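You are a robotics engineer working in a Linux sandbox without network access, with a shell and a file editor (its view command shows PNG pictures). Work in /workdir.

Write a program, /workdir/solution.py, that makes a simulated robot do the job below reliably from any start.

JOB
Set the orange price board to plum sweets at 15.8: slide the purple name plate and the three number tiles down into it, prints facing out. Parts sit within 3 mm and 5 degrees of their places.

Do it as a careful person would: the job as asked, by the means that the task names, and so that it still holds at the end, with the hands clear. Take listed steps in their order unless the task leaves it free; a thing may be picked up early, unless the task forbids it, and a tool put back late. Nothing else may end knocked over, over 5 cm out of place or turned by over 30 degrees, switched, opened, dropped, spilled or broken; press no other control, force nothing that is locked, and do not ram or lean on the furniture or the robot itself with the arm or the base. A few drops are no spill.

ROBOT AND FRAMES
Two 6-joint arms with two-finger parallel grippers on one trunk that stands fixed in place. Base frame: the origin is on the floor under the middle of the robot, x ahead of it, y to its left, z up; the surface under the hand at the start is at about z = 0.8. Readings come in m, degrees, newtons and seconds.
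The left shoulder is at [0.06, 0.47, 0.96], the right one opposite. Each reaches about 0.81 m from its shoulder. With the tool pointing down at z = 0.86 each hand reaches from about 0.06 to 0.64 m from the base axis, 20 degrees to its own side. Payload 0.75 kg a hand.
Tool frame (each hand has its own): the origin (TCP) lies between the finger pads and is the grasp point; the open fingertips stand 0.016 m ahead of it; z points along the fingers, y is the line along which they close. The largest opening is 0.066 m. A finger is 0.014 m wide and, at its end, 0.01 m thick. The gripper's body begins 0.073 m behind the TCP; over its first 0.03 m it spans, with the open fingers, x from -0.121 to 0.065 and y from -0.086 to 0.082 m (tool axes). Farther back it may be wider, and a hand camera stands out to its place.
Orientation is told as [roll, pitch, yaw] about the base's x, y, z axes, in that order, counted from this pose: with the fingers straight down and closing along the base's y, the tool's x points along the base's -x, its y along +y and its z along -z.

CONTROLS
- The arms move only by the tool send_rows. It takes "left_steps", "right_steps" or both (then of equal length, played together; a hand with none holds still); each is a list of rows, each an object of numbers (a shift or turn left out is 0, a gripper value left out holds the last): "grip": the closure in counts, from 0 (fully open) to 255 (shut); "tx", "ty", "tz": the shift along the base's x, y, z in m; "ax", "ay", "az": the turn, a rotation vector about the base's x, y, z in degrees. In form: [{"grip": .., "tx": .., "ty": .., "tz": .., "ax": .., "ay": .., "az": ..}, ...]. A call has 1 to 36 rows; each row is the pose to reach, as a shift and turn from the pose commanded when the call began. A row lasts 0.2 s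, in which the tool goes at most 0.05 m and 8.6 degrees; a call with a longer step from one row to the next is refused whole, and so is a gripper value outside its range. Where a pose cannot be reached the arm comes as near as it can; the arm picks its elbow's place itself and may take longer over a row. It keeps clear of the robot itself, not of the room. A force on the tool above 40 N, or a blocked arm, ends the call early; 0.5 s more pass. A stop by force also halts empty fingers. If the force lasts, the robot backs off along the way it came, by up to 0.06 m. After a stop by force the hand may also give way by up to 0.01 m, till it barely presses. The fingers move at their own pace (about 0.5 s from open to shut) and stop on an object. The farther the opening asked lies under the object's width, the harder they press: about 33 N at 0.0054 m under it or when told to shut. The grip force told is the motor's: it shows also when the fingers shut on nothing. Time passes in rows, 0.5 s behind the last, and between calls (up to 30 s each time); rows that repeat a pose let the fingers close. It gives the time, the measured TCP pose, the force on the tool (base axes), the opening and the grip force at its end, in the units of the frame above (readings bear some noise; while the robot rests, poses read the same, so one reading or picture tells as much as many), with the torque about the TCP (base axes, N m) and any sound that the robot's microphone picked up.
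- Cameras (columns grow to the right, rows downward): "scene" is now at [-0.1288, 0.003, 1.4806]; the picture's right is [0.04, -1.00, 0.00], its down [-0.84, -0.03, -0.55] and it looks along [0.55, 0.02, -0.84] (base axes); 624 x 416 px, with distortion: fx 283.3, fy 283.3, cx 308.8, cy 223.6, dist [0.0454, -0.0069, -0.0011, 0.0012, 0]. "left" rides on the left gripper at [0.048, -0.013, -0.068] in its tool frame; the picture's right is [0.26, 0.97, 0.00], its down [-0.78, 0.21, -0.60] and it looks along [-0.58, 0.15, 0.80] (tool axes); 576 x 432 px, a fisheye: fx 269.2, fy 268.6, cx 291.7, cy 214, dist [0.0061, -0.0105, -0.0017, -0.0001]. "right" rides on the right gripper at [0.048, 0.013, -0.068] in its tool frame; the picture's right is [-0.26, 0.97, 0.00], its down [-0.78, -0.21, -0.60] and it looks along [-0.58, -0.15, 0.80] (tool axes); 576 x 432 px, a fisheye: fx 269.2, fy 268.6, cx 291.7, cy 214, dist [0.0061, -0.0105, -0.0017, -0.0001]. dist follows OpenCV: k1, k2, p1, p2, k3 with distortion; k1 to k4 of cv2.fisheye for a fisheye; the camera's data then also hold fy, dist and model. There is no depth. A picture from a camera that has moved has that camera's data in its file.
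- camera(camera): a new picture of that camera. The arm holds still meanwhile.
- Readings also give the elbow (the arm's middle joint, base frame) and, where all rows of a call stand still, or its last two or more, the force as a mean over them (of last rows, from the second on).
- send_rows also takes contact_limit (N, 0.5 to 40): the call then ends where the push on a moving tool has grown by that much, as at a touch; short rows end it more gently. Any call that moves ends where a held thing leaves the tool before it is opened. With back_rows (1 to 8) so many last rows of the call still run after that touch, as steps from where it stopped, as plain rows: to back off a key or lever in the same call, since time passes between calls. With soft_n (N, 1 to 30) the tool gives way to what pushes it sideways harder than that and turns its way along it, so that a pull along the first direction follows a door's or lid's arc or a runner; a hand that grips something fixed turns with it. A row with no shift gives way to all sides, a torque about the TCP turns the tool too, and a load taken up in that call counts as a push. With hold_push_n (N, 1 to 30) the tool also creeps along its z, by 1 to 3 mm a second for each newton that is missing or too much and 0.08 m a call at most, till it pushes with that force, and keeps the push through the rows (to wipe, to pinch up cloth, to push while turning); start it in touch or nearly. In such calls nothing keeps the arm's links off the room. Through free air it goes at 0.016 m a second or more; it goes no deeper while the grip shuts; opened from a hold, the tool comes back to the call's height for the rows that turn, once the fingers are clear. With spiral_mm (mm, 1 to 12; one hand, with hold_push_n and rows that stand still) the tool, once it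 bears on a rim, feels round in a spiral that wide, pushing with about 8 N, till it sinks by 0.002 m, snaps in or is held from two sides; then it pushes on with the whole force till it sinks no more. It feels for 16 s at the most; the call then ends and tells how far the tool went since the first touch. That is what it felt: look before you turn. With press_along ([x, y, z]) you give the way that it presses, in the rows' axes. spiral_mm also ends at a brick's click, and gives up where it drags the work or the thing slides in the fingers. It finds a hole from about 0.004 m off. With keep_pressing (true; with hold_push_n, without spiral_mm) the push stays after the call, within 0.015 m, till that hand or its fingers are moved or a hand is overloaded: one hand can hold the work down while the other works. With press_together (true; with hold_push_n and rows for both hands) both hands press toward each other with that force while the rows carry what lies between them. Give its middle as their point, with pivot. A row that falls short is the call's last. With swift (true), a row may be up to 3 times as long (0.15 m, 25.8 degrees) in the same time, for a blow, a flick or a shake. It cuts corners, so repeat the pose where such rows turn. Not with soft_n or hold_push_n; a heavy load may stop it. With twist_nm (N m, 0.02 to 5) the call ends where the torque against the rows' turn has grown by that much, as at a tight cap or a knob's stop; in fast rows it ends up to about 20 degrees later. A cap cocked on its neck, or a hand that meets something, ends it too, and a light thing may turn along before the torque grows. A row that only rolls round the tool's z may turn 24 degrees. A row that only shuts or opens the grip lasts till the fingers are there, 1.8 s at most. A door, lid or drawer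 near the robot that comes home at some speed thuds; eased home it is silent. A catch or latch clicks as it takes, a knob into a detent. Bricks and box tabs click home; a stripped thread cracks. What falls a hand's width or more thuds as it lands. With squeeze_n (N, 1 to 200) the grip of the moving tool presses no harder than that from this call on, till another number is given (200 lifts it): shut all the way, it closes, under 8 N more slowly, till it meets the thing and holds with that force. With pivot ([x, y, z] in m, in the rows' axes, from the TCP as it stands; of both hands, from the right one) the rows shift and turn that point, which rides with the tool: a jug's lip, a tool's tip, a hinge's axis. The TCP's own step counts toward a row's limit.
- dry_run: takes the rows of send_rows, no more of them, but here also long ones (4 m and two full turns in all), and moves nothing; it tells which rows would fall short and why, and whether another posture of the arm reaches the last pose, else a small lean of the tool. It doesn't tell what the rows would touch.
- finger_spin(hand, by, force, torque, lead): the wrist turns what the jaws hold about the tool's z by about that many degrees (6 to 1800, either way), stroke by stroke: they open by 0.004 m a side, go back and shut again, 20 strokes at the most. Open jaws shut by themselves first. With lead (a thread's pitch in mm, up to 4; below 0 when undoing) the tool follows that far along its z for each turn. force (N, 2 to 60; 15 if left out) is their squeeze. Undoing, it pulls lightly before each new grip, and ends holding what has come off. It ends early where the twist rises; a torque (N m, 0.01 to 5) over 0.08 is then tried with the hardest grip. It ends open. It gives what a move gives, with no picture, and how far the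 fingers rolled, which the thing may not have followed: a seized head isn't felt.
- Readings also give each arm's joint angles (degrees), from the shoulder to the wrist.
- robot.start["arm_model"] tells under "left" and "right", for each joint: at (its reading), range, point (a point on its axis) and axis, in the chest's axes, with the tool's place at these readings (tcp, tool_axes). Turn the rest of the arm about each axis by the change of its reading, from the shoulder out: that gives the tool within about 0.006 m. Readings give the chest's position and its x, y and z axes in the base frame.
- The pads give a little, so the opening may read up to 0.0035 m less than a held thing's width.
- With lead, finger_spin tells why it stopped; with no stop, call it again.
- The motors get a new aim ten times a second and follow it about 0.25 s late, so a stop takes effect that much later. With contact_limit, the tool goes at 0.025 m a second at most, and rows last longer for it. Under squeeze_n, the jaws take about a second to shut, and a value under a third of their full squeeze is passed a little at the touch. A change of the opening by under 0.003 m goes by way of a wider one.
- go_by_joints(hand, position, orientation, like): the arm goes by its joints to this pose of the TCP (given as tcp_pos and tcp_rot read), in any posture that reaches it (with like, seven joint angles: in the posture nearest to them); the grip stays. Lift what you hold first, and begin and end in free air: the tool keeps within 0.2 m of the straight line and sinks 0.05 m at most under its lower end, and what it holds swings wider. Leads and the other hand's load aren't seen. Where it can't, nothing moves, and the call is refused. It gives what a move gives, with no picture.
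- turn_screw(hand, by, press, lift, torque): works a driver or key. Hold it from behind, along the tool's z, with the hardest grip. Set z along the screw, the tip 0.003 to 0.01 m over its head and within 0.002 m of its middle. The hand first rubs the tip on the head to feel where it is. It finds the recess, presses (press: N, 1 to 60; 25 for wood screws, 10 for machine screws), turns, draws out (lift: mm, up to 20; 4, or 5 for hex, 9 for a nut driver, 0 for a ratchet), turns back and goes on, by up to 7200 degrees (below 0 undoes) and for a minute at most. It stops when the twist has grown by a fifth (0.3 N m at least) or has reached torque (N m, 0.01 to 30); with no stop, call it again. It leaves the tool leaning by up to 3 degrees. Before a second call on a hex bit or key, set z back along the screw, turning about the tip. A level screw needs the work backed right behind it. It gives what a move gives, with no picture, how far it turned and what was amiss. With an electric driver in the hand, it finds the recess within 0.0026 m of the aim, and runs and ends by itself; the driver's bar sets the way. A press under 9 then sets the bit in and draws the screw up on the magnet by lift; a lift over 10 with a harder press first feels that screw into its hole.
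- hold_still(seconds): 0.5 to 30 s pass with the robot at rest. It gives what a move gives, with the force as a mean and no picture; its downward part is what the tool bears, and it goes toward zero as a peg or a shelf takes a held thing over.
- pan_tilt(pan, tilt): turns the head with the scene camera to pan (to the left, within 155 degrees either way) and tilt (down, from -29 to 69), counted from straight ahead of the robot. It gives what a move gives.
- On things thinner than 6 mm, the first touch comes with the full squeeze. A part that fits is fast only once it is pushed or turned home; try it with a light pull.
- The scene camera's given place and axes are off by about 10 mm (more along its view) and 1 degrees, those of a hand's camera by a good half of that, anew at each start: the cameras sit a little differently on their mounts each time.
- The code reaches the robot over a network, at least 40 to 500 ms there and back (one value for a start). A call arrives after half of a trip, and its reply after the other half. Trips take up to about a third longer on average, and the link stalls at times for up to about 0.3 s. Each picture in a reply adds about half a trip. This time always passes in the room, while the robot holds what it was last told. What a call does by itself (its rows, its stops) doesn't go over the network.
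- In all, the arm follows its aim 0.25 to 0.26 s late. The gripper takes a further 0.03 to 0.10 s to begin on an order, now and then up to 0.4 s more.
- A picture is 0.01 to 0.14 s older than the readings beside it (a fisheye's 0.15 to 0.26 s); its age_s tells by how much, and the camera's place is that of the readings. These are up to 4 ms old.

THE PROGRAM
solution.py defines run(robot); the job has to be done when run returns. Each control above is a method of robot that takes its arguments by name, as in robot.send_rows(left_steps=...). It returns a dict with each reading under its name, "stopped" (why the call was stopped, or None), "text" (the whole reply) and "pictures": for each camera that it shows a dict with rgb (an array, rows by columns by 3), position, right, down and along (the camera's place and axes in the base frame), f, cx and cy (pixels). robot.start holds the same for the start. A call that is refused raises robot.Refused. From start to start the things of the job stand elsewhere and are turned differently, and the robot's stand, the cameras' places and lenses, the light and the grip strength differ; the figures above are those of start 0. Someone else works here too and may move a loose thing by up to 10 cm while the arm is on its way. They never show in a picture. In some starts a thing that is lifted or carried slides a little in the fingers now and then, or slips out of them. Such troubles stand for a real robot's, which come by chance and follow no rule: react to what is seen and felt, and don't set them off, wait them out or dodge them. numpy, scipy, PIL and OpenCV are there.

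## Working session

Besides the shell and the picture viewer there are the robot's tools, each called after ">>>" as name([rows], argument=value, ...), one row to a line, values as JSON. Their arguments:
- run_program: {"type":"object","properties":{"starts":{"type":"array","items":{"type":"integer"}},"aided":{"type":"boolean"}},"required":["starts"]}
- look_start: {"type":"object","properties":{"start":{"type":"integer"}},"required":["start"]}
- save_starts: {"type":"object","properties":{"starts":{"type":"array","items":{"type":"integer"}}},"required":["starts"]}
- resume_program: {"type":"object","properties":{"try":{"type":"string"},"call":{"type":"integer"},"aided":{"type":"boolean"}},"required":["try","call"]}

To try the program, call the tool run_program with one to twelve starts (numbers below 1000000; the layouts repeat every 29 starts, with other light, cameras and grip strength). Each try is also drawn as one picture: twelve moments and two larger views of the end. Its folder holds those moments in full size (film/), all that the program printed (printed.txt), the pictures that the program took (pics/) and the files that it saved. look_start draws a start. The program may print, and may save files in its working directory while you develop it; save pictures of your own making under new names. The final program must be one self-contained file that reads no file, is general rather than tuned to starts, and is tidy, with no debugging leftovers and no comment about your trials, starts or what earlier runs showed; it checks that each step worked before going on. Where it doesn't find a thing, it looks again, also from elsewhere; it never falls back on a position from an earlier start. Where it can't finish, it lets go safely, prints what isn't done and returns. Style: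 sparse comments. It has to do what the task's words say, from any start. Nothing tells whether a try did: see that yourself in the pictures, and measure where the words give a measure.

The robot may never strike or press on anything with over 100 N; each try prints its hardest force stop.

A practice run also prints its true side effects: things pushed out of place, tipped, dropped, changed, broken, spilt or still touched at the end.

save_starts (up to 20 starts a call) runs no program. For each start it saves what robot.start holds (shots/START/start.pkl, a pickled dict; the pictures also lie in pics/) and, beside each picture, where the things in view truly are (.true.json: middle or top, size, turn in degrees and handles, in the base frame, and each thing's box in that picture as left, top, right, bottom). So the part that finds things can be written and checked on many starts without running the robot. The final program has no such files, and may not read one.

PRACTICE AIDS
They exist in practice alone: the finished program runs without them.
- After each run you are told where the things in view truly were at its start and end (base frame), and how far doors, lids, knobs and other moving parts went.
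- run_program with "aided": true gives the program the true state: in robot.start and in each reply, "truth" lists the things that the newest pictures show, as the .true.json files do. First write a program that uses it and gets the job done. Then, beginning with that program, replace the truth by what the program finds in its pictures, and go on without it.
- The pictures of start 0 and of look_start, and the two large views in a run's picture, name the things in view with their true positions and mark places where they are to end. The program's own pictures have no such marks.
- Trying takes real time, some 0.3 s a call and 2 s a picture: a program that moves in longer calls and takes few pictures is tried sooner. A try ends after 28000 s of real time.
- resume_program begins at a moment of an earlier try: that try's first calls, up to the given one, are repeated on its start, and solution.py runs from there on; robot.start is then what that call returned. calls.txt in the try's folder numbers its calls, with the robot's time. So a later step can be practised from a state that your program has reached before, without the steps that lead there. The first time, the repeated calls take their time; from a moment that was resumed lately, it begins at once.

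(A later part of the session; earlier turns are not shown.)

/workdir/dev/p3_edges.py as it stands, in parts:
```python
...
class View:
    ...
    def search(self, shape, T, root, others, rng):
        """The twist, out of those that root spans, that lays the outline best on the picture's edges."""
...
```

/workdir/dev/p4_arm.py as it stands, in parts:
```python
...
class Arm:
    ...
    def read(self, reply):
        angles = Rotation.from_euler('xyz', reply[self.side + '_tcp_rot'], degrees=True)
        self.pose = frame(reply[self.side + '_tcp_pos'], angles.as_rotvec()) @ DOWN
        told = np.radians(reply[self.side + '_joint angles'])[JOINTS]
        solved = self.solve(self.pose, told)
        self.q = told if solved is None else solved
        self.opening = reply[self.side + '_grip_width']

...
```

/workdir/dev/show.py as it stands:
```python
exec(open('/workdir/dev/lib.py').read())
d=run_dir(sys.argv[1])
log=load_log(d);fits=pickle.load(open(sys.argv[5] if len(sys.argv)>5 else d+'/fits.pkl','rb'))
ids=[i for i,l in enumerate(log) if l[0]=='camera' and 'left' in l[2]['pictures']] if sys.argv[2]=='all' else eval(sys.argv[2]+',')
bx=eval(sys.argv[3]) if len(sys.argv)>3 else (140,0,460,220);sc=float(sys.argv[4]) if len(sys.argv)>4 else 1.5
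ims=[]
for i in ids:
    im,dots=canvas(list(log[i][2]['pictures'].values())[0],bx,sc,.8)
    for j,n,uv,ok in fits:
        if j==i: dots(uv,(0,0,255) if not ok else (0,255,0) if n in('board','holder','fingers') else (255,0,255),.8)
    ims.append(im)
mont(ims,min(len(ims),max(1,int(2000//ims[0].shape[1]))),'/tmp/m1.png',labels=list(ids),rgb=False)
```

>>> run_program(starts=[6,7,8,9,10,11,12,13])

```text
start 6: the program ran to its end; ended at 298 s after 174 calls; force stops 0; side effects: none; picture: runs/014_start6/film.png
truly, at the start (base frame, m): purple name plate middle [0.309, 0.164, 0.845], turned -97.0 degrees; number one tile middle [0.322, 0.236, 0.845], turned -97.0 degrees; number five tile middle [0.298, 0.033, 0.845], turned -97.0 degrees; number eight tile middle [0.335, 0.351, 0.845], turned -97.0 degrees; green name plate middle [0.339, 0.424, 0.845], turned -97.0 degrees; number three tile middle [0.328, 0.293, 0.845], turned -97.0 degrees; green sweet middle [0.546, -0.25, 0.817], turned -1.0 degrees; green sweet middle [0.574, -0.25, 0.83], turned 168.0 degrees; green sweet middle [0.593, -0.253, 0.844], turned 0.0 degrees; green sweet middle [0.572, -0.252, 0.816], turned 17.0 degrees; green sweet middle [0.547, -0.209, 0.842], turned -11.0 degrees; green sweet middle [0.605, -0.21, 0.856], turned -175.0 degrees; green sweet middle [0.599, -0.197, 0.865], turned 102.0 degrees; price board middle [0.445, 0.3, 0.833], turned -90.0 degrees; tile holder middle [0.319, 0.236, 0.808], turned -97.0 degrees; green sweet middle [0.56, -0.188, 0.832], turned 52.0 degrees
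truly, at the end (base frame, m): purple name plate middle [0.445, 0.374, 0.854], turned -90.0 degrees; number one tile middle [0.445, 0.313, 0.854], turned -90.0 degrees; number five tile middle [0.445, 0.266, 0.854], turned -90.0 degrees; number eight tile middle [0.445, 0.21, 0.854], turned -90.0 degrees; number three tile middle [0.326, 0.294, 0.845], turned -97.0 degrees; price board middle [0.445, 0.3, 0.833], turned -90.0 degrees; green name plate middle [0.335, 0.425, 0.845], turned -97.0 degrees; tile holder middle [0.317, 0.236, 0.808], turned -97.0 degrees; number two tile middle [0.303, 0.091, 0.845], turned -97.0 degrees; green tub lid middle [0.58, 0.13, 0.864], turned -90.0 degrees; tub with the green lid middle [0.58, 0.13, 0.833], turned -90.0 degrees; sweet scoop middle [0.65, 0.265, 0.821], turned 2.0 degrees; tongs middle [0.676, 0.39, 0.815], turned 0.0 degrees; green sweet middle [0.571, 0.014, 0.839], turned 54.0 degrees; top drawer middle [0.59, 0.348, 0.688], slid to 0.0 (shut 0.0, open 0.695); green sweet middle [0.599, 0.028, 0.829], turned 179.0 degrees
truly, parts that move: top drawer slides from 0 (shut) to 695 (open) mm: 0 at the start, 0 to 0 on the way, 0 at the end; spray bottle trigger turns from 0 (shut) to 20 (open) degrees: -0 at the start, -0 to -0 on the way, -0 at the end; second drawer slides from 0 (shut) to 695 (open) mm: 0 at the start, 0 to 0 on the way, 0 at the end

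start 7: the program ran to its end; ended at 285 s after 168 calls; force stops 0; side effects: none; picture: runs/014_start7/film.png
truly, at the start (base frame, m): purple name plate middle [0.342, 0.073, 0.845], turned -90.0 degrees; number one tile middle [0.346, 0.146, 0.845], turned -90.0 degrees; number five tile middle [0.346, -0.058, 0.845], turned -90.0 degrees; number eight tile middle [0.346, 0.262, 0.845], turned -90.0 degrees; number two tile middle [0.346, 0.0, 0.845], turned -90.0 degrees; number three tile middle [0.346, 0.204, 0.845], turned -90.0 degrees; green name plate middle [0.342, 0.335, 0.845], turned -90.0 degrees; tile holder middle [0.344, 0.146, 0.808], turned -90.0 degrees; price board middle [0.445, 0.25, 0.833], turned -90.0 degrees; green sweet middle [0.558, -0.109, 0.851], turned -124.0 degrees; green sweet middle [0.55, -0.087, 0.825], turned -1.0 degrees; green sweet middle [0.571, -0.036, 0.839], turned 54.0 degrees; green sweet middle [0.548, -0.145, 0.853], turned -168.0 degrees; green tub lid middle [0.58, 0.08, 0.864], turned -90.0 degrees; green sweet middle [0.572, -0.054, 0.837], turned 171.0 degrees; green sweet middle [0.57, -0.059, 0.818], turned 98.0 degrees
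truly, at the end (base frame, m): purple name plate middle [0.445, 0.324, 0.854], turned -90.0 degrees; number one tile middle [0.445, 0.262, 0.854], turned -90.0 degrees; number five tile middle [0.445, 0.215, 0.854], turned -90.0 degrees; number eight tile middle [0.445, 0.16, 0.854], turned -90.0 degrees; number three tile middle [0.346, 0.204, 0.845], turned -90.0 degrees; green name plate middle [0.34, 0.335, 0.845], turned -90.0 degrees; price board middle [0.445, 0.25, 0.833], turned -90.0 degrees; tile holder middle [0.343, 0.146, 0.808], turned -90.0 degrees; green tub lid middle [0.58, 0.08, 0.864], turned -90.0 degrees; number two tile middle [0.346, 0.0, 0.845], turned -90.0 degrees; tub with the green lid middle [0.58, 0.08, 0.833], turned -90.0 degrees; sweet scoop middle [0.65, 0.215, 0.821], turned 2.0 degrees; tongs middle [0.676, 0.339, 0.815], turned 0.0 degrees; green sweet middle [0.571, -0.036, 0.839], turned 54.0 degrees; green sweet middle [0.599, -0.022, 0.829], turned 179.0 degrees; top drawer middle [0.59, 0.298, 0.688], slid to 0.0 (shut 0.0, open 0.695)
truly, parts that move: top drawer slides from 0 (shut) to 695 (open) mm: 0 at the start, 0 to 0 on the way, 0 at the end; spray bottle trigger turns from 0 (shut) to 20 (open) degrees: -0 at the start, -0 to -0 on the way, -0 at the end; second drawer slides from 0 (shut) to 695 (open) mm: 0 at the start, 0 to 0 on the way, 0 at the end

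start 8: the program ran to its end; ended at 312 s after 160 calls; force stops 0; side effects: none; picture: runs/014_start8/film.png
truly, at the start (base frame, m): purple name plate middle [0.303, 0.174, 0.845], turned -89.0 degrees; number one tile middle [0.306, 0.247, 0.845], turned -89.0 degrees; number five tile middle [0.31, 0.043, 0.845], turned -89.0 degrees; number eight tile middle [0.303, 0.363, 0.845], turned -89.0 degrees; number two tile middle [0.309, 0.101, 0.845], turned -89.0 degrees; number three tile middle [0.304, 0.305, 0.845], turned -89.0 degrees; green name plate middle [0.297, 0.436, 0.845], turned -89.0 degrees; tile holder middle [0.303, 0.247, 0.808], turned -89.0 degrees; price board middle [0.445, 0.3, 0.833], turned -90.0 degrees; green sweet middle [0.558, -0.059, 0.851], turned -124.0 degrees; green sweet middle [0.548, -0.095, 0.853], turned -168.0 degrees; green sweet middle [0.55, -0.037, 0.825], turned -1.0 degrees; green sweet middle [0.571, 0.014, 0.839], turned 54.0 degrees; green sweet middle [0.572, -0.004, 0.837], turned 171.0 degrees; green tub lid middle [0.58, 0.13, 0.864], turned -90.0 degrees; green sweet middle [0.57, -0.009, 0.818], turned 98.0 degrees
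truly, at the end (base frame, m): purple name plate middle [0.445, 0.374, 0.854], turned -90.0 degrees; number one tile middle [0.445, 0.312, 0.854], turned -90.0 degrees; number five tile middle [0.445, 0.265, 0.854], turned -90.0 degrees; number eight tile middle [0.445, 0.21, 0.854], turned -90.0 degrees; number three tile middle [0.304, 0.305, 0.845], turned -89.0 degrees; price board middle [0.445, 0.3, 0.833], turned -90.0 degrees; tile holder middle [0.303, 0.247, 0.808], turned -89.0 degrees; green name plate middle [0.297, 0.436, 0.845], turned -89.0 degrees; number two tile middle [0.309, 0.101, 0.845], turned -89.0 degrees; green tub lid middle [0.58, 0.13, 0.864], turned -90.0 degrees; tub with the green lid middle [0.58, 0.13, 0.833], turned -90.0 degrees; sweet scoop middle [0.65, 0.265, 0.821], turned 2.0 degrees; tongs middle [0.676, 0.389, 0.815], turned 0.0 degrees; green sweet middle [0.571, 0.014, 0.839], turned 54.0 degrees; top drawer middle [0.59, 0.348, 0.688], slid to 0.0 (shut 0.0, open 0.695); green sweet middle [0.599, 0.028, 0.829], turned 179.0 degrees
truly, parts that move: top drawer slides from 0 (shut) to 695 (open) mm: 0 at the start, 0 to 0 on the way, 0 at the end; spray bottle trigger turns from 0 (shut) to 20 (open) degrees: -0 at the start, -0 to -0 on the way, -0 at the end; second drawer slides from 0 (shut) to 695 (open) mm: 0 at the start, 0 to 0 on the way, 0 at the end

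start 9: the program ran to its end; ended at 278 s after 155 calls; force stops 0; side effects: none; picture: runs/014_start9/film.png
truly, at the start (base frame, m): purple name plate middle [0.311, 0.12, 0.845], turned -86.0 degrees; number one tile middle [0.311, 0.194, 0.845], turned -86.0 degrees; number five tile middle [0.323, -0.01, 0.845], turned -86.0 degrees; number eight tile middle [0.303, 0.309, 0.845], turned -86.0 degrees; green name plate middle [0.294, 0.382, 0.845], turned -86.0 degrees; number three tile middle [0.307, 0.251, 0.845], turned -86.0 degrees; price board middle [0.445, 0.25, 0.833], turned -90.0 degrees; green sweet middle [0.546, -0.3, 0.817], turned -1.0 degrees; green sweet middle [0.574, -0.3, 0.83], turned 168.0 degrees; tile holder middle [0.308, 0.193, 0.808], turned -86.0 degrees; green sweet middle [0.593, -0.303, 0.844], turned 0.0 degrees; green sweet middle [0.547, -0.259, 0.842], turned -11.0 degrees; green sweet middle [0.572, -0.302, 0.816], turned 17.0 degrees; green sweet middle [0.599, -0.247, 0.865], turned 102.0 degrees; green sweet middle [0.551, -0.216, 0.857], turned -176.0 degrees; green sweet middle [0.605, -0.26, 0.856], turned -175.0 degrees
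truly, at the end (base frame, m): purple name plate middle [0.445, 0.324, 0.854], turned -90.0 degrees; number one tile middle [0.445, 0.262, 0.854], turned -90.0 degrees; number five tile middle [0.445, 0.216, 0.854], turned -90.0 degrees; number eight tile middle [0.445, 0.16, 0.854], turned -90.0 degrees; number three tile middle [0.308, 0.252, 0.845], turned -87.0 degrees; price board middle [0.445, 0.25, 0.833], turned -90.0 degrees; tile holder middle [0.309, 0.193, 0.808], turned -87.0 degrees; green name plate middle [0.295, 0.382, 0.845], turned -87.0 degrees; number two tile middle [0.32, 0.048, 0.845], turned -87.0 degrees; green tub lid middle [0.58, 0.08, 0.864], turned -90.0 degrees; tub with the green lid middle [0.58, 0.08, 0.833], turned -90.0 degrees; sweet scoop middle [0.65, 0.215, 0.821], turned 2.0 degrees; tongs middle [0.676, 0.34, 0.815], turned 0.0 degrees; green sweet middle [0.571, -0.036, 0.839], turned 54.0 degrees; green sweet middle [0.599, -0.022, 0.829], turned 179.0 degrees; top drawer middle [0.59, 0.298, 0.688], slid to 0.0 (shut 0.0, open 0.695)
truly, parts that move: spray bottle trigger turns from 0 (shut) to 20 (open) degrees: -0 at the start, -0 to -0 on the way, -0 at the end; top drawer slides from 0 (shut) to 695 (open) mm: 0 at the start, 0 to 0 on the way, 0 at the end; second drawer slides from 0 (shut) to 695 (open) mm: 0 at the start, 0 to 0 on the way, 0 at the end

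start 10: the program ran to its end; ended at 276 s after 159 calls; force stops 0; side effects: none; picture: runs/014_start10/film.png
truly, at the start (base frame, m): purple name plate middle [0.353, 0.101, 0.845], turned -92.0 degrees; number one tile middle [0.361, 0.173, 0.845], turned -92.0 degrees; number five tile middle [0.352, -0.03, 0.845], turned -92.0 degrees; number eight tile middle [0.366, 0.289, 0.845], turned -92.0 degrees; number two tile middle [0.354, 0.028, 0.845], turned -92.0 degrees; green name plate middle [0.364, 0.362, 0.845], turned -92.0 degrees; number three tile middle [0.363, 0.231, 0.845], turned -92.0 degrees; price board middle [0.445, 0.25, 0.833], turned -90.0 degrees; tile holder middle [0.358, 0.174, 0.808], turned -92.0 degrees; green sweet middle [0.558, -0.109, 0.851], turned -124.0 degrees; green sweet middle [0.571, -0.036, 0.839], turned 54.0 degrees; green tub lid middle [0.58, 0.08, 0.864], turned -90.0 degrees; green sweet middle [0.548, -0.145, 0.853], turned -168.0 degrees; green sweet middle [0.55, -0.087, 0.825], turned -1.0 degrees; green sweet middle [0.572, -0.054, 0.837], turned 171.0 degrees; green sweet middle [0.57, -0.058, 0.818], turned 98.0 degrees
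truly, at the end (base frame, m): purple name plate middle [0.445, 0.324, 0.854], turned -90.0 degrees; number one tile middle [0.445, 0.262, 0.854], turned -90.0 degrees; number five tile middle [0.445, 0.215, 0.854], turned -90.0 degrees; number eight tile middle [0.445, 0.16, 0.854], turned -90.0 degrees; number three tile middle [0.363, 0.231, 0.845], turned -93.0 degrees; green name plate middle [0.364, 0.363, 0.845], turned -93.0 degrees; price board middle [0.445, 0.25, 0.833], turned -90.0 degrees; tile holder middle [0.357, 0.174, 0.808], turned -93.0 degrees; number two tile middle [0.353, 0.028, 0.845], turned -93.0 degrees; green tub lid middle [0.58, 0.08, 0.864], turned -90.0 degrees; tub with the green lid middle [0.58, 0.08, 0.833], turned -90.0 degrees; sweet scoop middle [0.65, 0.215, 0.821], turned 2.0 degrees; tongs middle [0.676, 0.34, 0.815], turned 0.0 degrees; green sweet middle [0.571, -0.036, 0.839], turned 54.0 degrees; green sweet middle [0.599, -0.022, 0.829], turned 179.0 degrees; top drawer middle [0.59, 0.298, 0.688], slid to 0.0 (shut 0.0, open 0.695)
truly, parts that move: top drawer slides from 0 (shut) to 695 (open) mm: 0 at the start, 0 to 0 on the way, 0 at the end; spray bottle trigger turns from 0 (shut) to 20 (open) degrees: -0 at the start, -0 to -0 on the way, -0 at the end; second drawer slides from 0 (shut) to 695 (open) mm: 0 at the start, 0 to 0 on the way, 0 at the end

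start 11: the program ran to its end; ended at 219 s after 110 calls; force stops 0; side effects: none; picture: runs/014_start11/film.png
truly, at the start (base frame, m): purple name plate middle [0.311, 0.186, 0.845], turned -88.0 degrees; number one tile middle [0.313, 0.259, 0.845], turned -88.0 degrees; number five tile middle [0.32, 0.055, 0.845], turned -88.0 degrees; number eight tile middle [0.31, 0.375, 0.845], turned -88.0 degrees; green name plate middle [0.304, 0.448, 0.845], turned -88.0 degrees; number three tile middle [0.312, 0.317, 0.845], turned -88.0 degrees; price board middle [0.395, 0.35, 0.833], turned -90.0 degrees; green sweet middle [0.543, -0.203, 0.844], turned 0.0 degrees; green sweet middle [0.496, -0.2, 0.817], turned -1.0 degrees; green sweet middle [0.524, -0.2, 0.83], turned 168.0 degrees; green sweet middle [0.522, -0.202, 0.816], turned 17.0 degrees; tile holder middle [0.311, 0.259, 0.808], turned -88.0 degrees; green sweet middle [0.497, -0.159, 0.842], turned -11.0 degrees; spray bottle trigger middle [0.703, 0.6, 1.025], turned to -0.0 degrees (shut 0.0, open 20.0); green sweet middle [0.555, -0.16, 0.856], turned -175.0 degrees; green sweet middle [0.584, -0.174, 0.86], turned 130.0 degrees
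truly, at the end (base frame, m): purple name plate middle [0.395, 0.424, 0.854], turned -90.0 degrees; number one tile middle [0.395, 0.362, 0.854], turned -90.0 degrees; number five tile middle [0.31, 0.055, 0.845], turned -89.0 degrees; number eight tile middle [0.309, 0.375, 0.845], turned -89.0 degrees; number three tile middle [0.311, 0.317, 0.845], turned -89.0 degrees; tile holder middle [0.309, 0.259, 0.808], turned -89.0 degrees; number two tile middle [0.316, 0.113, 0.845], turned -89.0 degrees; green name plate middle [0.303, 0.448, 0.845], turned -89.0 degrees; price board middle [0.395, 0.35, 0.833], turned -90.0 degrees; green tub lid middle [0.53, 0.18, 0.864], turned -90.0 degrees; tub with the green lid middle [0.53, 0.18, 0.833], turned -90.0 degrees; green sweet middle [0.521, 0.064, 0.839], turned 54.0 degrees; green sweet middle [0.5, 0.013, 0.825], turned -1.0 degrees; green sweet middle [0.52, 0.042, 0.818], turned 98.0 degrees; sweet scoop middle [0.6, 0.315, 0.821], turned 2.0 degrees; green sweet middle [0.508, -0.009, 0.851], turned -124.0 degrees
truly, parts that move: spray bottle trigger turns from 0 (shut) to 20 (open) degrees: -0 at the start, -0 to -0 on the way, -0 at the end; top drawer slides from 0 (shut) to 695 (open) mm: 0 at the start, 0 to 0 on the way, 0 at the end
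Looking again: the part "5" is not where it was
Looking again: the part "5" was not found
Looking again: the part "5" was not found
Looking again: the part "5" was not found
Looking again: the part "5" was not found
Looking again: the part "5" was not found
Looking again: the part "5" was not found
Looking again: the part "5" was not found
Not done: 5, 8 not set, as too many steps failed

start 12: the program ran to its end; ended at 405 s after 195 calls; force stops 0; side effects: none; picture: runs/014_start12/film.png
truly, at the start (base frame, m): purple name plate middle [0.28, 0.127, 0.845], turned -83.0 degrees; number one tile middle [0.276, 0.2, 0.845], turned -83.0 degrees; number five tile middle [0.299, -0.003, 0.845], turned -83.0 degrees; number eight tile middle [0.262, 0.315, 0.845], turned -83.0 degrees; green name plate middle [0.25, 0.387, 0.845], turned -83.0 degrees; price board middle [0.395, 0.3, 0.833], turned -90.0 degrees; number three tile middle [0.269, 0.257, 0.845], turned -83.0 degrees; green sweet middle [0.543, -0.253, 0.844], turned 0.0 degrees; green sweet middle [0.496, -0.25, 0.817], turned -1.0 degrees; green sweet middle [0.524, -0.25, 0.83], turned 168.0 degrees; green sweet middle [0.522, -0.252, 0.816], turned 17.0 degrees; green sweet middle [0.497, -0.209, 0.842], turned -11.0 degrees; green sweet middle [0.563, -0.268, 0.813], turned 82.0 degrees; green sweet middle [0.555, -0.21, 0.856], turned -175.0 degrees; green sweet middle [0.587, -0.259, 0.826], turned -119.0 degrees; tongs middle [0.626, 0.39, 0.815], turned 0.0 degrees
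truly, at the end (base frame, m): purple name plate middle [0.396, 0.374, 0.854], turned -90.0 degrees; number one tile middle [0.395, 0.312, 0.854], turned -90.0 degrees; number five tile middle [0.396, 0.265, 0.854], turned -90.0 degrees; number eight tile middle [0.395, 0.211, 0.854], turned -90.0 degrees; number three tile middle [0.269, 0.257, 0.845], turned -83.0 degrees; green name plate middle [0.249, 0.387, 0.845], turned -83.0 degrees; price board middle [0.395, 0.3, 0.833], turned -90.0 degrees; tile holder middle [0.273, 0.199, 0.808], turned -83.0 degrees; green tub lid middle [0.53, 0.13, 0.864], turned -90.0 degrees; number two tile middle [0.293, 0.055, 0.845], turned -83.0 degrees; tub with the green lid middle [0.53, 0.13, 0.833], turned -90.0 degrees; sweet scoop middle [0.6, 0.265, 0.821], turned 2.0 degrees; tongs middle [0.626, 0.39, 0.815], turned 0.0 degrees; green sweet middle [0.521, 0.014, 0.839], turned 54.0 degrees; green sweet middle [0.549, 0.028, 0.829], turned 179.0 degrees; green sweet middle [0.522, -0.004, 0.837], turned 171.0 degrees
truly, parts that move: spray bottle trigger turns from 0 (shut) to 20 (open) degrees: -0 at the start, -0 to -0 on the way, -0 at the end; top drawer slides from 0 (shut) to 695 (open) mm: 0 at the start, 0 to 0 on the way, 0 at the end

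start 13: the program ran to its end; ended at 305 s after 168 calls; force stops 0; side effects: none; picture: runs/014_start13/film.png
truly, at the start (base frame, m): purple name plate middle [0.398, 0.122, 0.845], turned -89.0 degrees; number one tile middle [0.401, 0.196, 0.845], turned -89.0 degrees; number five tile middle [0.403, -0.008, 0.845], turned -89.0 degrees; number eight tile middle [0.4, 0.312, 0.845], turned -89.0 degrees; number two tile middle [0.403, 0.05, 0.845], turned -89.0 degrees; green name plate middle [0.395, 0.384, 0.845], turned -89.0 degrees; number three tile middle [0.401, 0.254, 0.845], turned -89.0 degrees; tile holder middle [0.399, 0.196, 0.808], turned -89.0 degrees; price board middle [0.495, 0.25, 0.833], turned -90.0 degrees; green sweet middle [0.608, -0.109, 0.851], turned -124.0 degrees; green sweet middle [0.6, -0.087, 0.825], turned -1.0 degrees; green sweet middle [0.598, -0.145, 0.853], turned -168.0 degrees; green sweet middle [0.621, -0.036, 0.839], turned 54.0 degrees; green sweet middle [0.622, -0.054, 0.837], turned 171.0 degrees; green tub lid middle [0.63, 0.08, 0.864], turned -90.0 degrees; green sweet middle [0.62, -0.059, 0.818], turned 98.0 degrees
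truly, at the end (base frame, m): purple name plate middle [0.495, 0.324, 0.854], turned -90.0 degrees; number one tile middle [0.495, 0.262, 0.854], turned -90.0 degrees; number five tile middle [0.496, 0.215, 0.854], turned -90.0 degrees; number eight tile middle [0.495, 0.16, 0.854], turned -90.0 degrees; number three tile middle [0.401, 0.253, 0.845], turned -90.0 degrees; price board middle [0.495, 0.25, 0.833], turned -90.0 degrees; tile holder middle [0.399, 0.195, 0.808], turned -90.0 degrees; green name plate middle [0.395, 0.384, 0.845], turned -90.0 degrees; number two tile middle [0.404, 0.049, 0.845], turned -90.0 degrees; green tub lid middle [0.63, 0.08, 0.864], turned -90.0 degrees; tub with the green lid middle [0.63, 0.08, 0.833], turned -90.0 degrees; sweet scoop middle [0.7, 0.215, 0.821], turned 2.0 degrees; tongs middle [0.726, 0.339, 0.815], turned 0.0 degrees; green sweet middle [0.621, -0.036, 0.839], turned 54.0 degrees; top drawer middle [0.64, 0.298, 0.688], slid to 0.0 (shut 0.0, open 0.695); green sweet middle [0.649, -0.022, 0.829], turned 179.0 degrees
truly, parts that move: top drawer slides from 0 (shut) to 695 (open) mm: 0 at the start, 0 to 0 on the way, 0 at the end; spray bottle trigger turns from 0 (shut) to 20 (open) degrees: -0 at the start, -0 to -0 on the way, -0 at the end; second drawer slides from 0 (shut) to 695 (open) mm: 0 at the start, 0 to 0 on the way, 0 at the end
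Looking again: the part "5" is not where it was
```

```bash
cd /workdir; grep -A14 -E "^7[0-9] FIT 1 " runs/014_start11/dbg.txt | cut -c1-200 | head -30; grep -B8 "Looking" runs/014_start13/dbg.txt | cut -c1-200;  grep -E "^[0-9] FIT" runs/014_start11/dbg.txt | cut -c1-200
```

```text
78 FIT 1 ok q 1.00 1.00 n 58 v [0.3 -0.1 0.1 0.0 -0.2 0.1] chi 0.8 sd [0.3 0.5 0.9 0.4 0.2 0.3] pose [0.2 12.7 14.1 0.0 -0.2 0.1] 
79 go [310.0 51.3 990.0] miss [-0.8 -1.3 -2.2 0.3 -0.0 -0.1] F [-4.0 7.5 -2.1] w 66.0
80 go [310.0 51.3 935.0] miss [0.1 -0.0 -0.1 0.0 -0.1 -0.0] F [-0.7 -0.3 2.8] w 66.0
81 FIT holder ok q 0.79 0.25 n 97 v [0.2 0.0 1.0 0.0 0.1 -0.3] chi 0.4 sd [0.9 0.5 3.1 0.9 0.9 0.3] pose [309.4 255.0 800.0 -0.0 0.0 0.1] E [0.3 -0.3 0.3 1.6 -0.7 2.2][-1.4 -0.7 -1.1 1.3 -0.4 0.8]
81 FIT 5 NO q 0.00 0.00 n 72 v [-0.0 -0.0 -0.0 0.0 -0.0 -0.0] chi 0.1 sd [0.4 1.1 0.9 0.9 1.0 0.4] pose [0.0 -205.7 5.0 0.0 2.8 0.1] 
Looking again: the part "5" is not where it was
82 go [310.7 51.3 985.0] miss [-2.2 0.5 -4.1 0.3 0.6 -0.2] F [1.7 -2.4 -2.3] w 66.0
83 go [335.3 343.8 1020.0] miss [-1.9 -0.1 -0.0 -0.2 0.1 0.1] F [4.0 -2.5 0.1] w 66.0
84 FIT fingers ok q 1.00 1.00 n 187 v [0.0 -0.0 -0.0 -0.0 0.0 -0.0] chi 0.5 sd [0.1 0.1 0.1 0.2 0.1 0.1] pose [2.4 1.9 73.2 31.1 24.7 -72.8] 
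84 FIT board ok q 0.73 0.51 n 134 v [0.6 -1.1 -1.9 0.4 0.1 -0.9] chi 0.5 sd [0.6 0.4 1.4 0.9 0.8 0.4] pose [394.8 346.4 800.0 0.0 -0.0 -0.6] E [0.2 -0.2 0.2 1.6 -0.7 2.2][-1.1 -1.3 0.8 1.0 -0.4 1.1]
84 FIT board ok q 0.84 0.67 n 235 v [-0.1 0.1 0.2 0.2 -0.0 0.0] chi 0.3 sd [0.3 0.2 0.7 0.4 0.3 0.2] pose [394.6 345.7 800.0 0.0 -0.0 -0.6] E [0.2 -0.2 0.3 1.6 -0.7 2.2][-1.2 -1.1 0.6 0.9 -0.4 1.2]
84 FIT purple ok q 0.74 0.36 n 45 v [0.1 -0.6 -2.0 -0.0 -0.0 -0.1] chi 0.7 sd [0.6 0.8 1.6 0.6 0.7 0.3] pose [0.0 76.5 12.2 0.1 -0.0 -0.1] 
84 FIT 1 ok q 0.98 0.87 n 41 v [0.1 1.4 1.0 -0.2 -0.1 -0.0] chi 0.9 sd [0.5 0.7 1.1 0.6 0.4 0.3] pose [0.0 11.9 15.0 -0.1 -0.1 -0.0] 
85 go [249.8 254.9 1020.0] miss [0.2 -0.5 1.2 -0.2 -0.1 0.1] F [-1.3 3.9 -1.3] w 66.0
86 FIT fingers ok q 0.98 0.96 n 182 v [0.0 -0.0 -0.0 -0.0 -0.0 -0.0] chi 0.3 sd [0.1 0.1 0.1 0.1 0.1 0.1] pose [2.4 1.9 73.2 31.1 24.7 -72.8] 
75 go [506.6 263.1 922.4] miss [-1.7 -0.3 -1.5 -0.0 0.4 0.2] F [-0.4 0.3 -3.3] w 25.1
77 go [475.7 262.8 951.4] miss [0.8 -0.5 -0.1 0.0 0.1 -0.2] F [8.2 -2.7 -0.8] w 65.9
78 FIT board ok q 0.97 0.67 n 295 v [-0.1 -0.1 -0.2 0.0 0.0 0.0] chi 0.4 sd [0.1 0.4 0.4 0.2 0.1 0.1] pose [506.2 249.3 800.0 -0.0 0.0 -0.2] E [0.1 -0.2 0.2 -0.4 -3.1 1.7][-0.4 -0.8 -0.3 0.8 -0.0 0.3]
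78 FIT 1 ok q 1.00 1.00 n 66 v [0.0 -0.2 -0.4 0.1 0.1 0.1] chi 0.5 sd [0.4 0.5 1.0 0.4 0.3 0.3] pose [0.0 12.6 13.6 0.1 0.1 0.1] 
79 go [411.2 -7.4 990.0] miss [-1.6 0.7 -1.4 0.6 0.5 0.0] F [-8.1 11.6 -3.5] w 65.9
80 go [411.2 -7.4 935.0] miss [-1.0 1.7 -1.4 -0.2 -0.2 0.1] F [6.3 -8.6 0.7] w 65.9
81 FIT holder ok q 0.84 0.59 n 96 v [-0.3 -6.9 -15.3 -1.1 0.1 0.2] chi 3.6 sd [0.8 0.8 2.6 0.7 0.8 0.3] pose [409.2 195.1 800.0 0.0 0.0 0.4] E [0.0 -0.4 0.3 -0.3 -3.1 1.7][-1.5 0.1 10.8 0.9 -1.2 0.1]
81 FIT 5 NO q 0.21 0.06 n 61 v [0.0 0.3 0.1 -0.1 0.0 -0.0] chi 0.3 sd [0.4 1.0 1.1 0.7 0.3 0.4] pose [0.0 -204.8 5.0 0.0 2.7 0.1] 
Looking again: the part "5" is not where it was
5 FIT fingers ok q 1.00 1.00 n 187 v [4.5 1.4 -9.9 -0.3 0.3 -0.6] chi 2.3 sd [0.1 0.1 0.2 0.3 0.2 0.2] pose [2.5 1.9 73.3 31.1 24.7 -72.8] 
5 FIT board ok q 0.77 0.59 n 132 v [-0.5 -2.6 -1.0 1.2 -0.2 -0.2] chi 0.8 sd [0.6 0.5 1.4 0.9 0.7 0.4] pose [396.2 349.8 800.0 0.0 -0.0 -3.4] E [-0.5 -0.1 -0.1 0.9 0.1 0.2][0.1 -0.3 0.1 -0.2 -0.1 0.0]
5 FIT board ok q 0.89 0.75 n 276 v [-0.1 -0.0 0.4 0.4 0.1 0.1] chi 0.6 sd [0.3 0.3 0.6 0.5 0.3 0.3] pose [396.2 347.0 800.0 0.0 -0.0 -3.4] E [-0.4 -0.1 -0.0 1.2 -0.1 0.2][0.1 -0.5 0.0 -0.3 -0.1 0.0]
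8 FIT fingers ok q 0.99 0.91 n 185 v [-0.0 -0.0 -0.0 -0.0 0.0 -0.1] chi 0.4 sd [0.1 0.1 0.2 0.2 0.2 0.1] pose [2.4 1.9 73.3 31.0 24.8 -72.8] 
8 FIT holder ok q 0.98 0.96 n 140 v [12.6 -0.2 2.1 -0.1 -0.5 0.3] chi 1.1 sd [0.4 2.7 1.0 0.7 0.7 0.3] pose [310.3 258.8 800.0 -0.0 0.0 -2.0] E [-0.4 -0.2 0.1 1.7 -0.2 -0.1][-0.6 -0.6 -0.8 0.1 -0.1 -0
8 FIT holder ok q 0.98 0.97 n 169 v [-0.0 -0.3 -0.0 0.1 0.1 0.0] chi 0.2 sd [0.3 2.3 0.6 0.6 0.6 0.3] pose [310.7 258.4 800.0 0.0 0.0 -1.9] E [-0.4 -0.2 0.1 1.7 -0.2 -0.0][-0.7 -0.6 -0.8 -0.0 -0.1 -0.
8 FIT purple ok q 1.00 1.00 n 39 v [-0.2 3.8 0.3 -0.2 -4.0 -0.1] chi 1.6 sd [0.5 0.6 1.0 0.5 0.3 0.4] pose [-0.0 -74.6 5.0 0.0 -3.9 -0.0] 
8 FIT green ok q 0.92 0.82 n 52 v [0.3 -5.2 -0.6 -0.1 -3.1 -0.2] chi 1.8 sd [0.7 1.0 1.5 0.4 0.4 0.3] pose [0.0 187.9 5.0 0.0 -3.0 -0.1] 
8 FIT 1 ok q 0.93 0.84 n 57 v [0.1 0.2 -0.1 0.1 3.3 0.0] chi 1.1 sd [0.4 0.4 0.6 0.4 0.4 0.3] pose [0.0 -4.0 5.0 0.0 3.1 -0.0] 
8 FIT 2 ok q 0.80 0.70 n 44 v [0.2 -2.0 -0.3 0.1 2.6 0.1] chi 1.1 sd [0.5 0.8 1.1 0.4 0.5 0.3] pose [0.1 -149.0 5.0 0.0 2.5 0.1] 
8 FIT 3 ok q 0.93 0.85 n 58 v [-0.0 1.4 0.0 0.1 3.4 0.0] chi 1.2 sd [0.4 0.4 0.6 0.3 0.4 0.3] pose [0.0 55.1 5.0 0.0 3.2 -0.0] 
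8 FIT 5 ok q 0.98 0.93 n 42 v [0.2 -2.9 -0.3 0.1 2.3 0.1] chi 1.1 sd [0.6 1.1 1.2 0.3 0.6 0.3] pose [0.0 -206.0 5.0 0.0 2.3 0.1] 
8 FIT 8 ok q 0.94 0.89 n 53 v [-0.0 1.8 0.0 0.0 3.3 -0.0] chi 1.2 sd [0.4 0.5 0.8 0.3 0.4 0.3] pose [0.0 114.3 5.0 0.0 3.2 -0.0] 
```

```bash
cd /workdir; python3 dev/show.py 14_11 8,46,81,86 "(0,0,576,300)" 1.7; cp /tmp/m1.png /tmp/m2.png; python3 dev/show.py 14_13 8,81 "(0,0,576,300)" 1.7
```

```text
Traceback (most recent call last):
  File "/workdir/dev/show.py", line 8, in <module>
    im,dots=canvas(list(log[i][2]['pictures'].values())[0],bx,sc,.8)
                   ~~~~~~~~~~~~~~~~~~~~~~~~~~~~~~~~~~~~^^^
IndexError: list index out of range
```

```bash
cd /workdir; python3 dev/show.py 14_11 8,11,81,86 "(0,0,576,300)" 1.7; cp /tmp/m1.png /tmp/m2.png; python3 dev/show.py 14_13 8,81 "(0,0,576,300)" 1.7
```

```text
(no output)
```

View /tmp/m2.png

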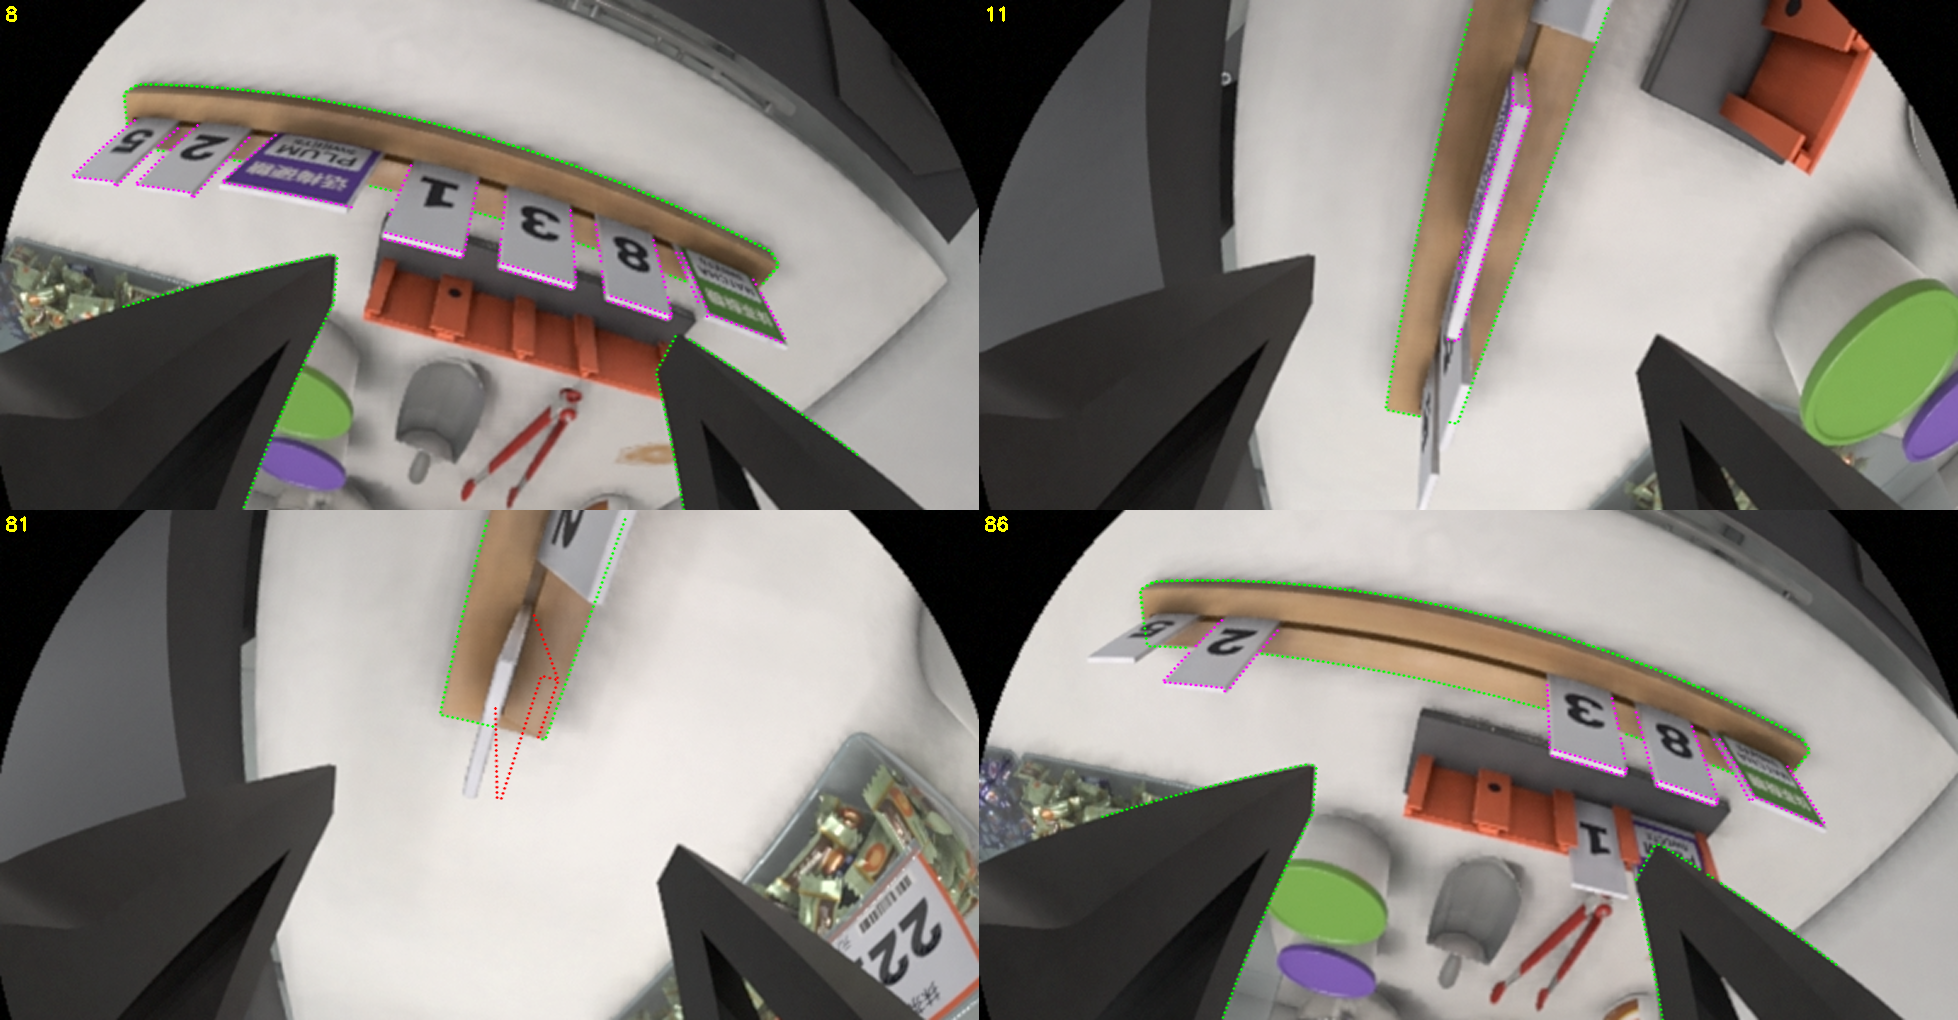

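View /tmp/m1.png

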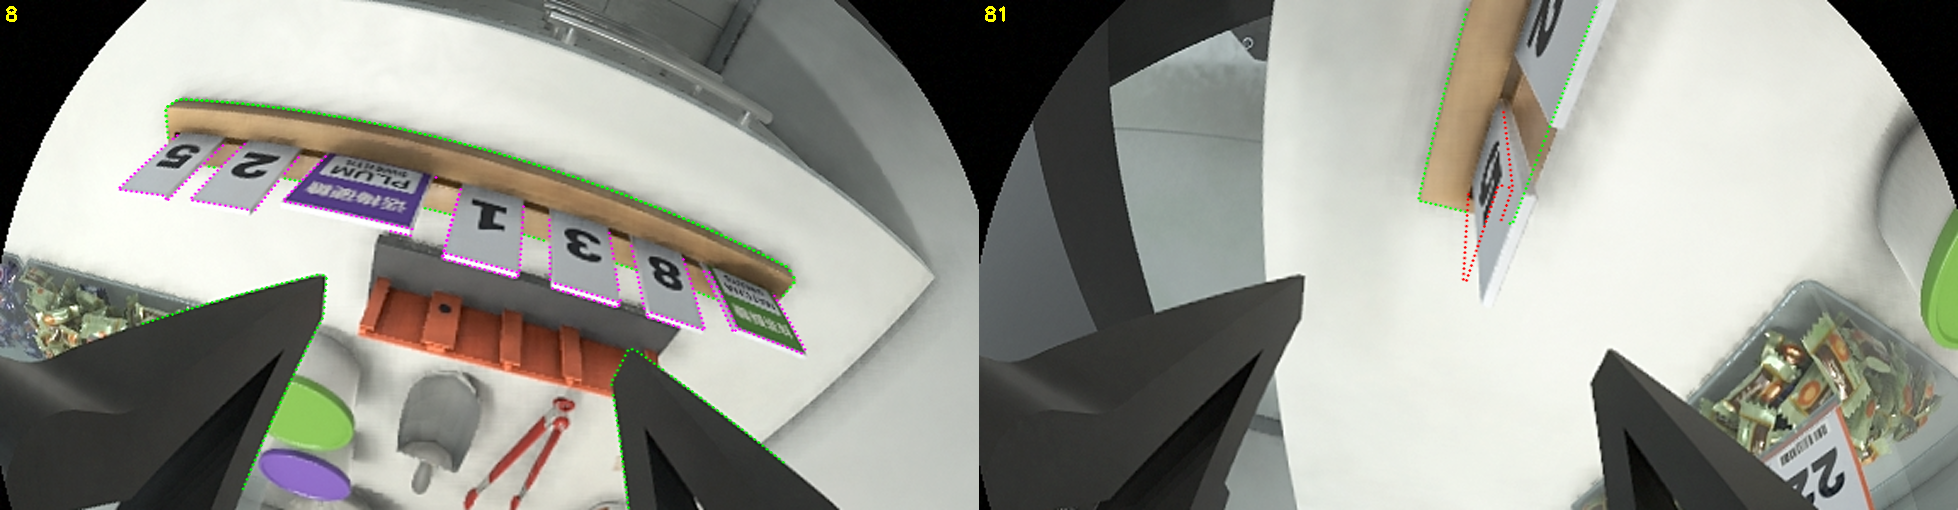

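```bash
cd /workdir; cat > dev/stats.py <<'E'
import sys,glob,re,numpy as np
for d in sorted(glob.glob('/workdir/runs/%03d_start*'%int(sys.argv[1])),key=lambda s:int(s.split('start')[1])):
    L=open(d+'/dbg.txt').read().split('\n');held=False;o=[];cur=None;minq={};looks=0;fmax=0
    for l in L:
        w=l.split()
        if len(w)<3: continue
        if w[1]=='go':
            held=float(w[-1])<6
            if not held and cur: o.append(cur);cur=None
        if w[1]=='FIT':
            q=float(w[5]);chi=float(w[w.index('chi')+1]);n=w[2]
            if held and n not in('board','holder','fingers') and (cur is None or cur[0]==n):
                pose=[float(x) for x in re.search(r'pose \[(.*?)\]',l).group(1).split()]
                if cur is None: cur=[n,[],pose,pose]
                cur[1].append(q);cur[3]=pose
            else:
                k=n if n in('board','holder','fingers') else 'part';minq[k]=min(minq.get(k,1),q)
            if chi>2.6 or w[3]=='NO': print('   !',l[:120])
    print(d.split('/')[-1],minq,' | '.join('%s n%d q%.2f-%.2f y%.1f z%.1f r%.1f'%(c[0],len(c[1]),min(c[1]),max(c[1]),c[3][1],c[3][2],c[3][3]) for c in o))
E
python3 dev/stats.py 14
```

```text
   ! 5 FIT fingers ok q 1.00 1.00 n 120 v [-5.9 2.0 14.6 -0.6 0.1 0.3] chi 3.1 sd [0.1 0.1 0.3 0.3 0.3 0.2] pose [0.2 -4.5 98
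   ! 96 FIT 5 ok q 0.96 0.92 n 53 v [-0.1 0.7 0.6 -0.1 2.7 0.2] chi 2.9 sd [0.4 0.6 0.9 0.5 0.3 0.3] pose [0.1 -205.8 5.0 0.0
014_start6 {'fingers': 0.99, 'board': 0.93, 'holder': 0.9, 'part': 0.76} purple n3 q0.81-0.83 y1.2 z74.7 r-7.7 | 1 n7 q0.86-0.89 y2.4 z76.1 r-7.8 | 5 n3 q0.73-0.87 y2.8 z74.6 r-8.0 | 8 n5 q0.67-0.82 y3.3 z74.6 r-7.3
014_start7 {'fingers': 0.99, 'board': 0.9, 'holder': 0.81, 'part': 0.73} purple n5 q0.63-0.67 y1.7 z73.7 r-7.1 | 1 n3 q0.81-0.85 y2.2 z75.0 r-7.7 | 5 n3 q0.77-0.91 y2.1 z75.0 r-14.1 | 8 n5 q0.83-0.84 y1.6 z76.2 r-7.8
014_start8 {'fingers': 0.95, 'board': 0.81, 'holder': 0.95, 'part': 0.63} purple n5 q0.82-0.90 y1.9 z72.1 r-7.3 | 1 n3 q0.87-0.92 y1.9 z75.1 r-7.3 | 5 n3 q0.92-0.94 y0.5 z77.2 r-7.1 | 8 n3 q0.86-0.90 y3.5 z75.0 r-7.3
   ! 5 FIT fingers ok q 0.99 0.98 n 158 v [7.8 1.4 -1.4 -1.4 0.9 0.2] chi 3.1 sd [0.1 0.1 0.2 0.3 0.3 0.2] pose [3.7 -5.9 78.
014_start9 {'fingers': 0.99, 'board': 0.77, 'holder': 0.96, 'part': 0.77} purple n3 q0.64-0.75 y2.3 z74.5 r-7.4 | 1 n3 q0.86-0.86 y2.4 z75.4 r-7.6 | 5 n3 q0.88-0.92 y3.2 z73.9 r-8.0 | 8 n3 q0.83-0.86 y1.2 z75.7 r-7.7
   ! 8 FIT green NO q 0.63 0.28 n 54 v [0.1 -5.7 -0.3 -0.0 -4.0 -0.0] chi 2.0 sd [0.8 1.1 1.8 0.5 0.4 0.3] pose [0.0 199.0 5.
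014_start10 {'fingers': 0.99, 'board': 0.72, 'holder': 0.85, 'part': 0.63} purple n3 q0.83-0.83 y1.3 z73.9 r-6.5 | 1 n3 q0.83-0.87 y3.2 z74.0 r-7.3 | 5 n5 q0.70-0.81 y1.9 z75.7 r-7.9 | 8 n3 q0.80-0.84 y2.1 z75.2 r-7.5
   ! 81 FIT 5 NO q 0.00 0.00 n 72 v [-0.0 -0.0 -0.0 0.0 -0.0 -0.0] chi 0.1 sd [0.4 1.1 0.9 0.9 1.0 0.4] pose [0.0 -205.7 5.0 
014_start11 {'fingers': 0.97, 'board': 0.73, 'holder': 0.79, 'part': 0.0} purple n3 q0.70-0.76 y-0.0 z73.7 r-7.3 | 1 n3 q0.80-0.88 y1.4 z75.1 r-8.0
014_start12 {'fingers': 0.99, 'board': 0.78, 'holder': 0.92, 'part': 0.8} purple n3 q0.69-0.82 y1.8 z71.7 r-8.1 | 1 n3 q0.79-0.85 y1.9 z75.0 r-7.6 | 5 n3 q0.77-0.78 y3.9 z74.2 r-8.2 | 8 n3 q0.72-0.83 y1.9 z75.1 r-7.4 | purple n3 q0.57-0.60 y0.2 z74.3 r-7.8
   ! 5 FIT board ok q 0.66 0.43 n 288 v [-1.3 0.9 4.6 1.8 1.6 0.4] chi 2.9 sd [0.3 0.3 0.7 0.5 0.4 0.3] pose [509.6 254.8 800
   ! 81 FIT holder ok q 0.84 0.59 n 96 v [-0.3 -6.9 -15.3 -1.1 0.1 0.2] chi 3.6 sd [0.8 0.8 2.6 0.7 0.8 0.3] pose [409.2 195.
   ! 81 FIT 5 NO q 0.21 0.06 n 61 v [0.0 0.3 0.1 -0.1 0.0 -0.0] chi 0.3 sd [0.4 1.0 1.1 0.7 0.3 0.4] pose [0.0 -204.8 5.0 0.0
014_start13 {'fingers': 0.97, 'board': 0.66, 'holder': 0.78, 'part': 0.21} purple n3 q0.62-0.83 y2.0 z73.0 r-7.9 | 1 n3 q0.82-0.84 y1.1 z75.3 r-7.6 | 5 n3 q0.83-0.86 y1.5 z74.9 r-14.5 | 8 n5 q0.76-0.86 y3.2 z73.6 r-7.5
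```

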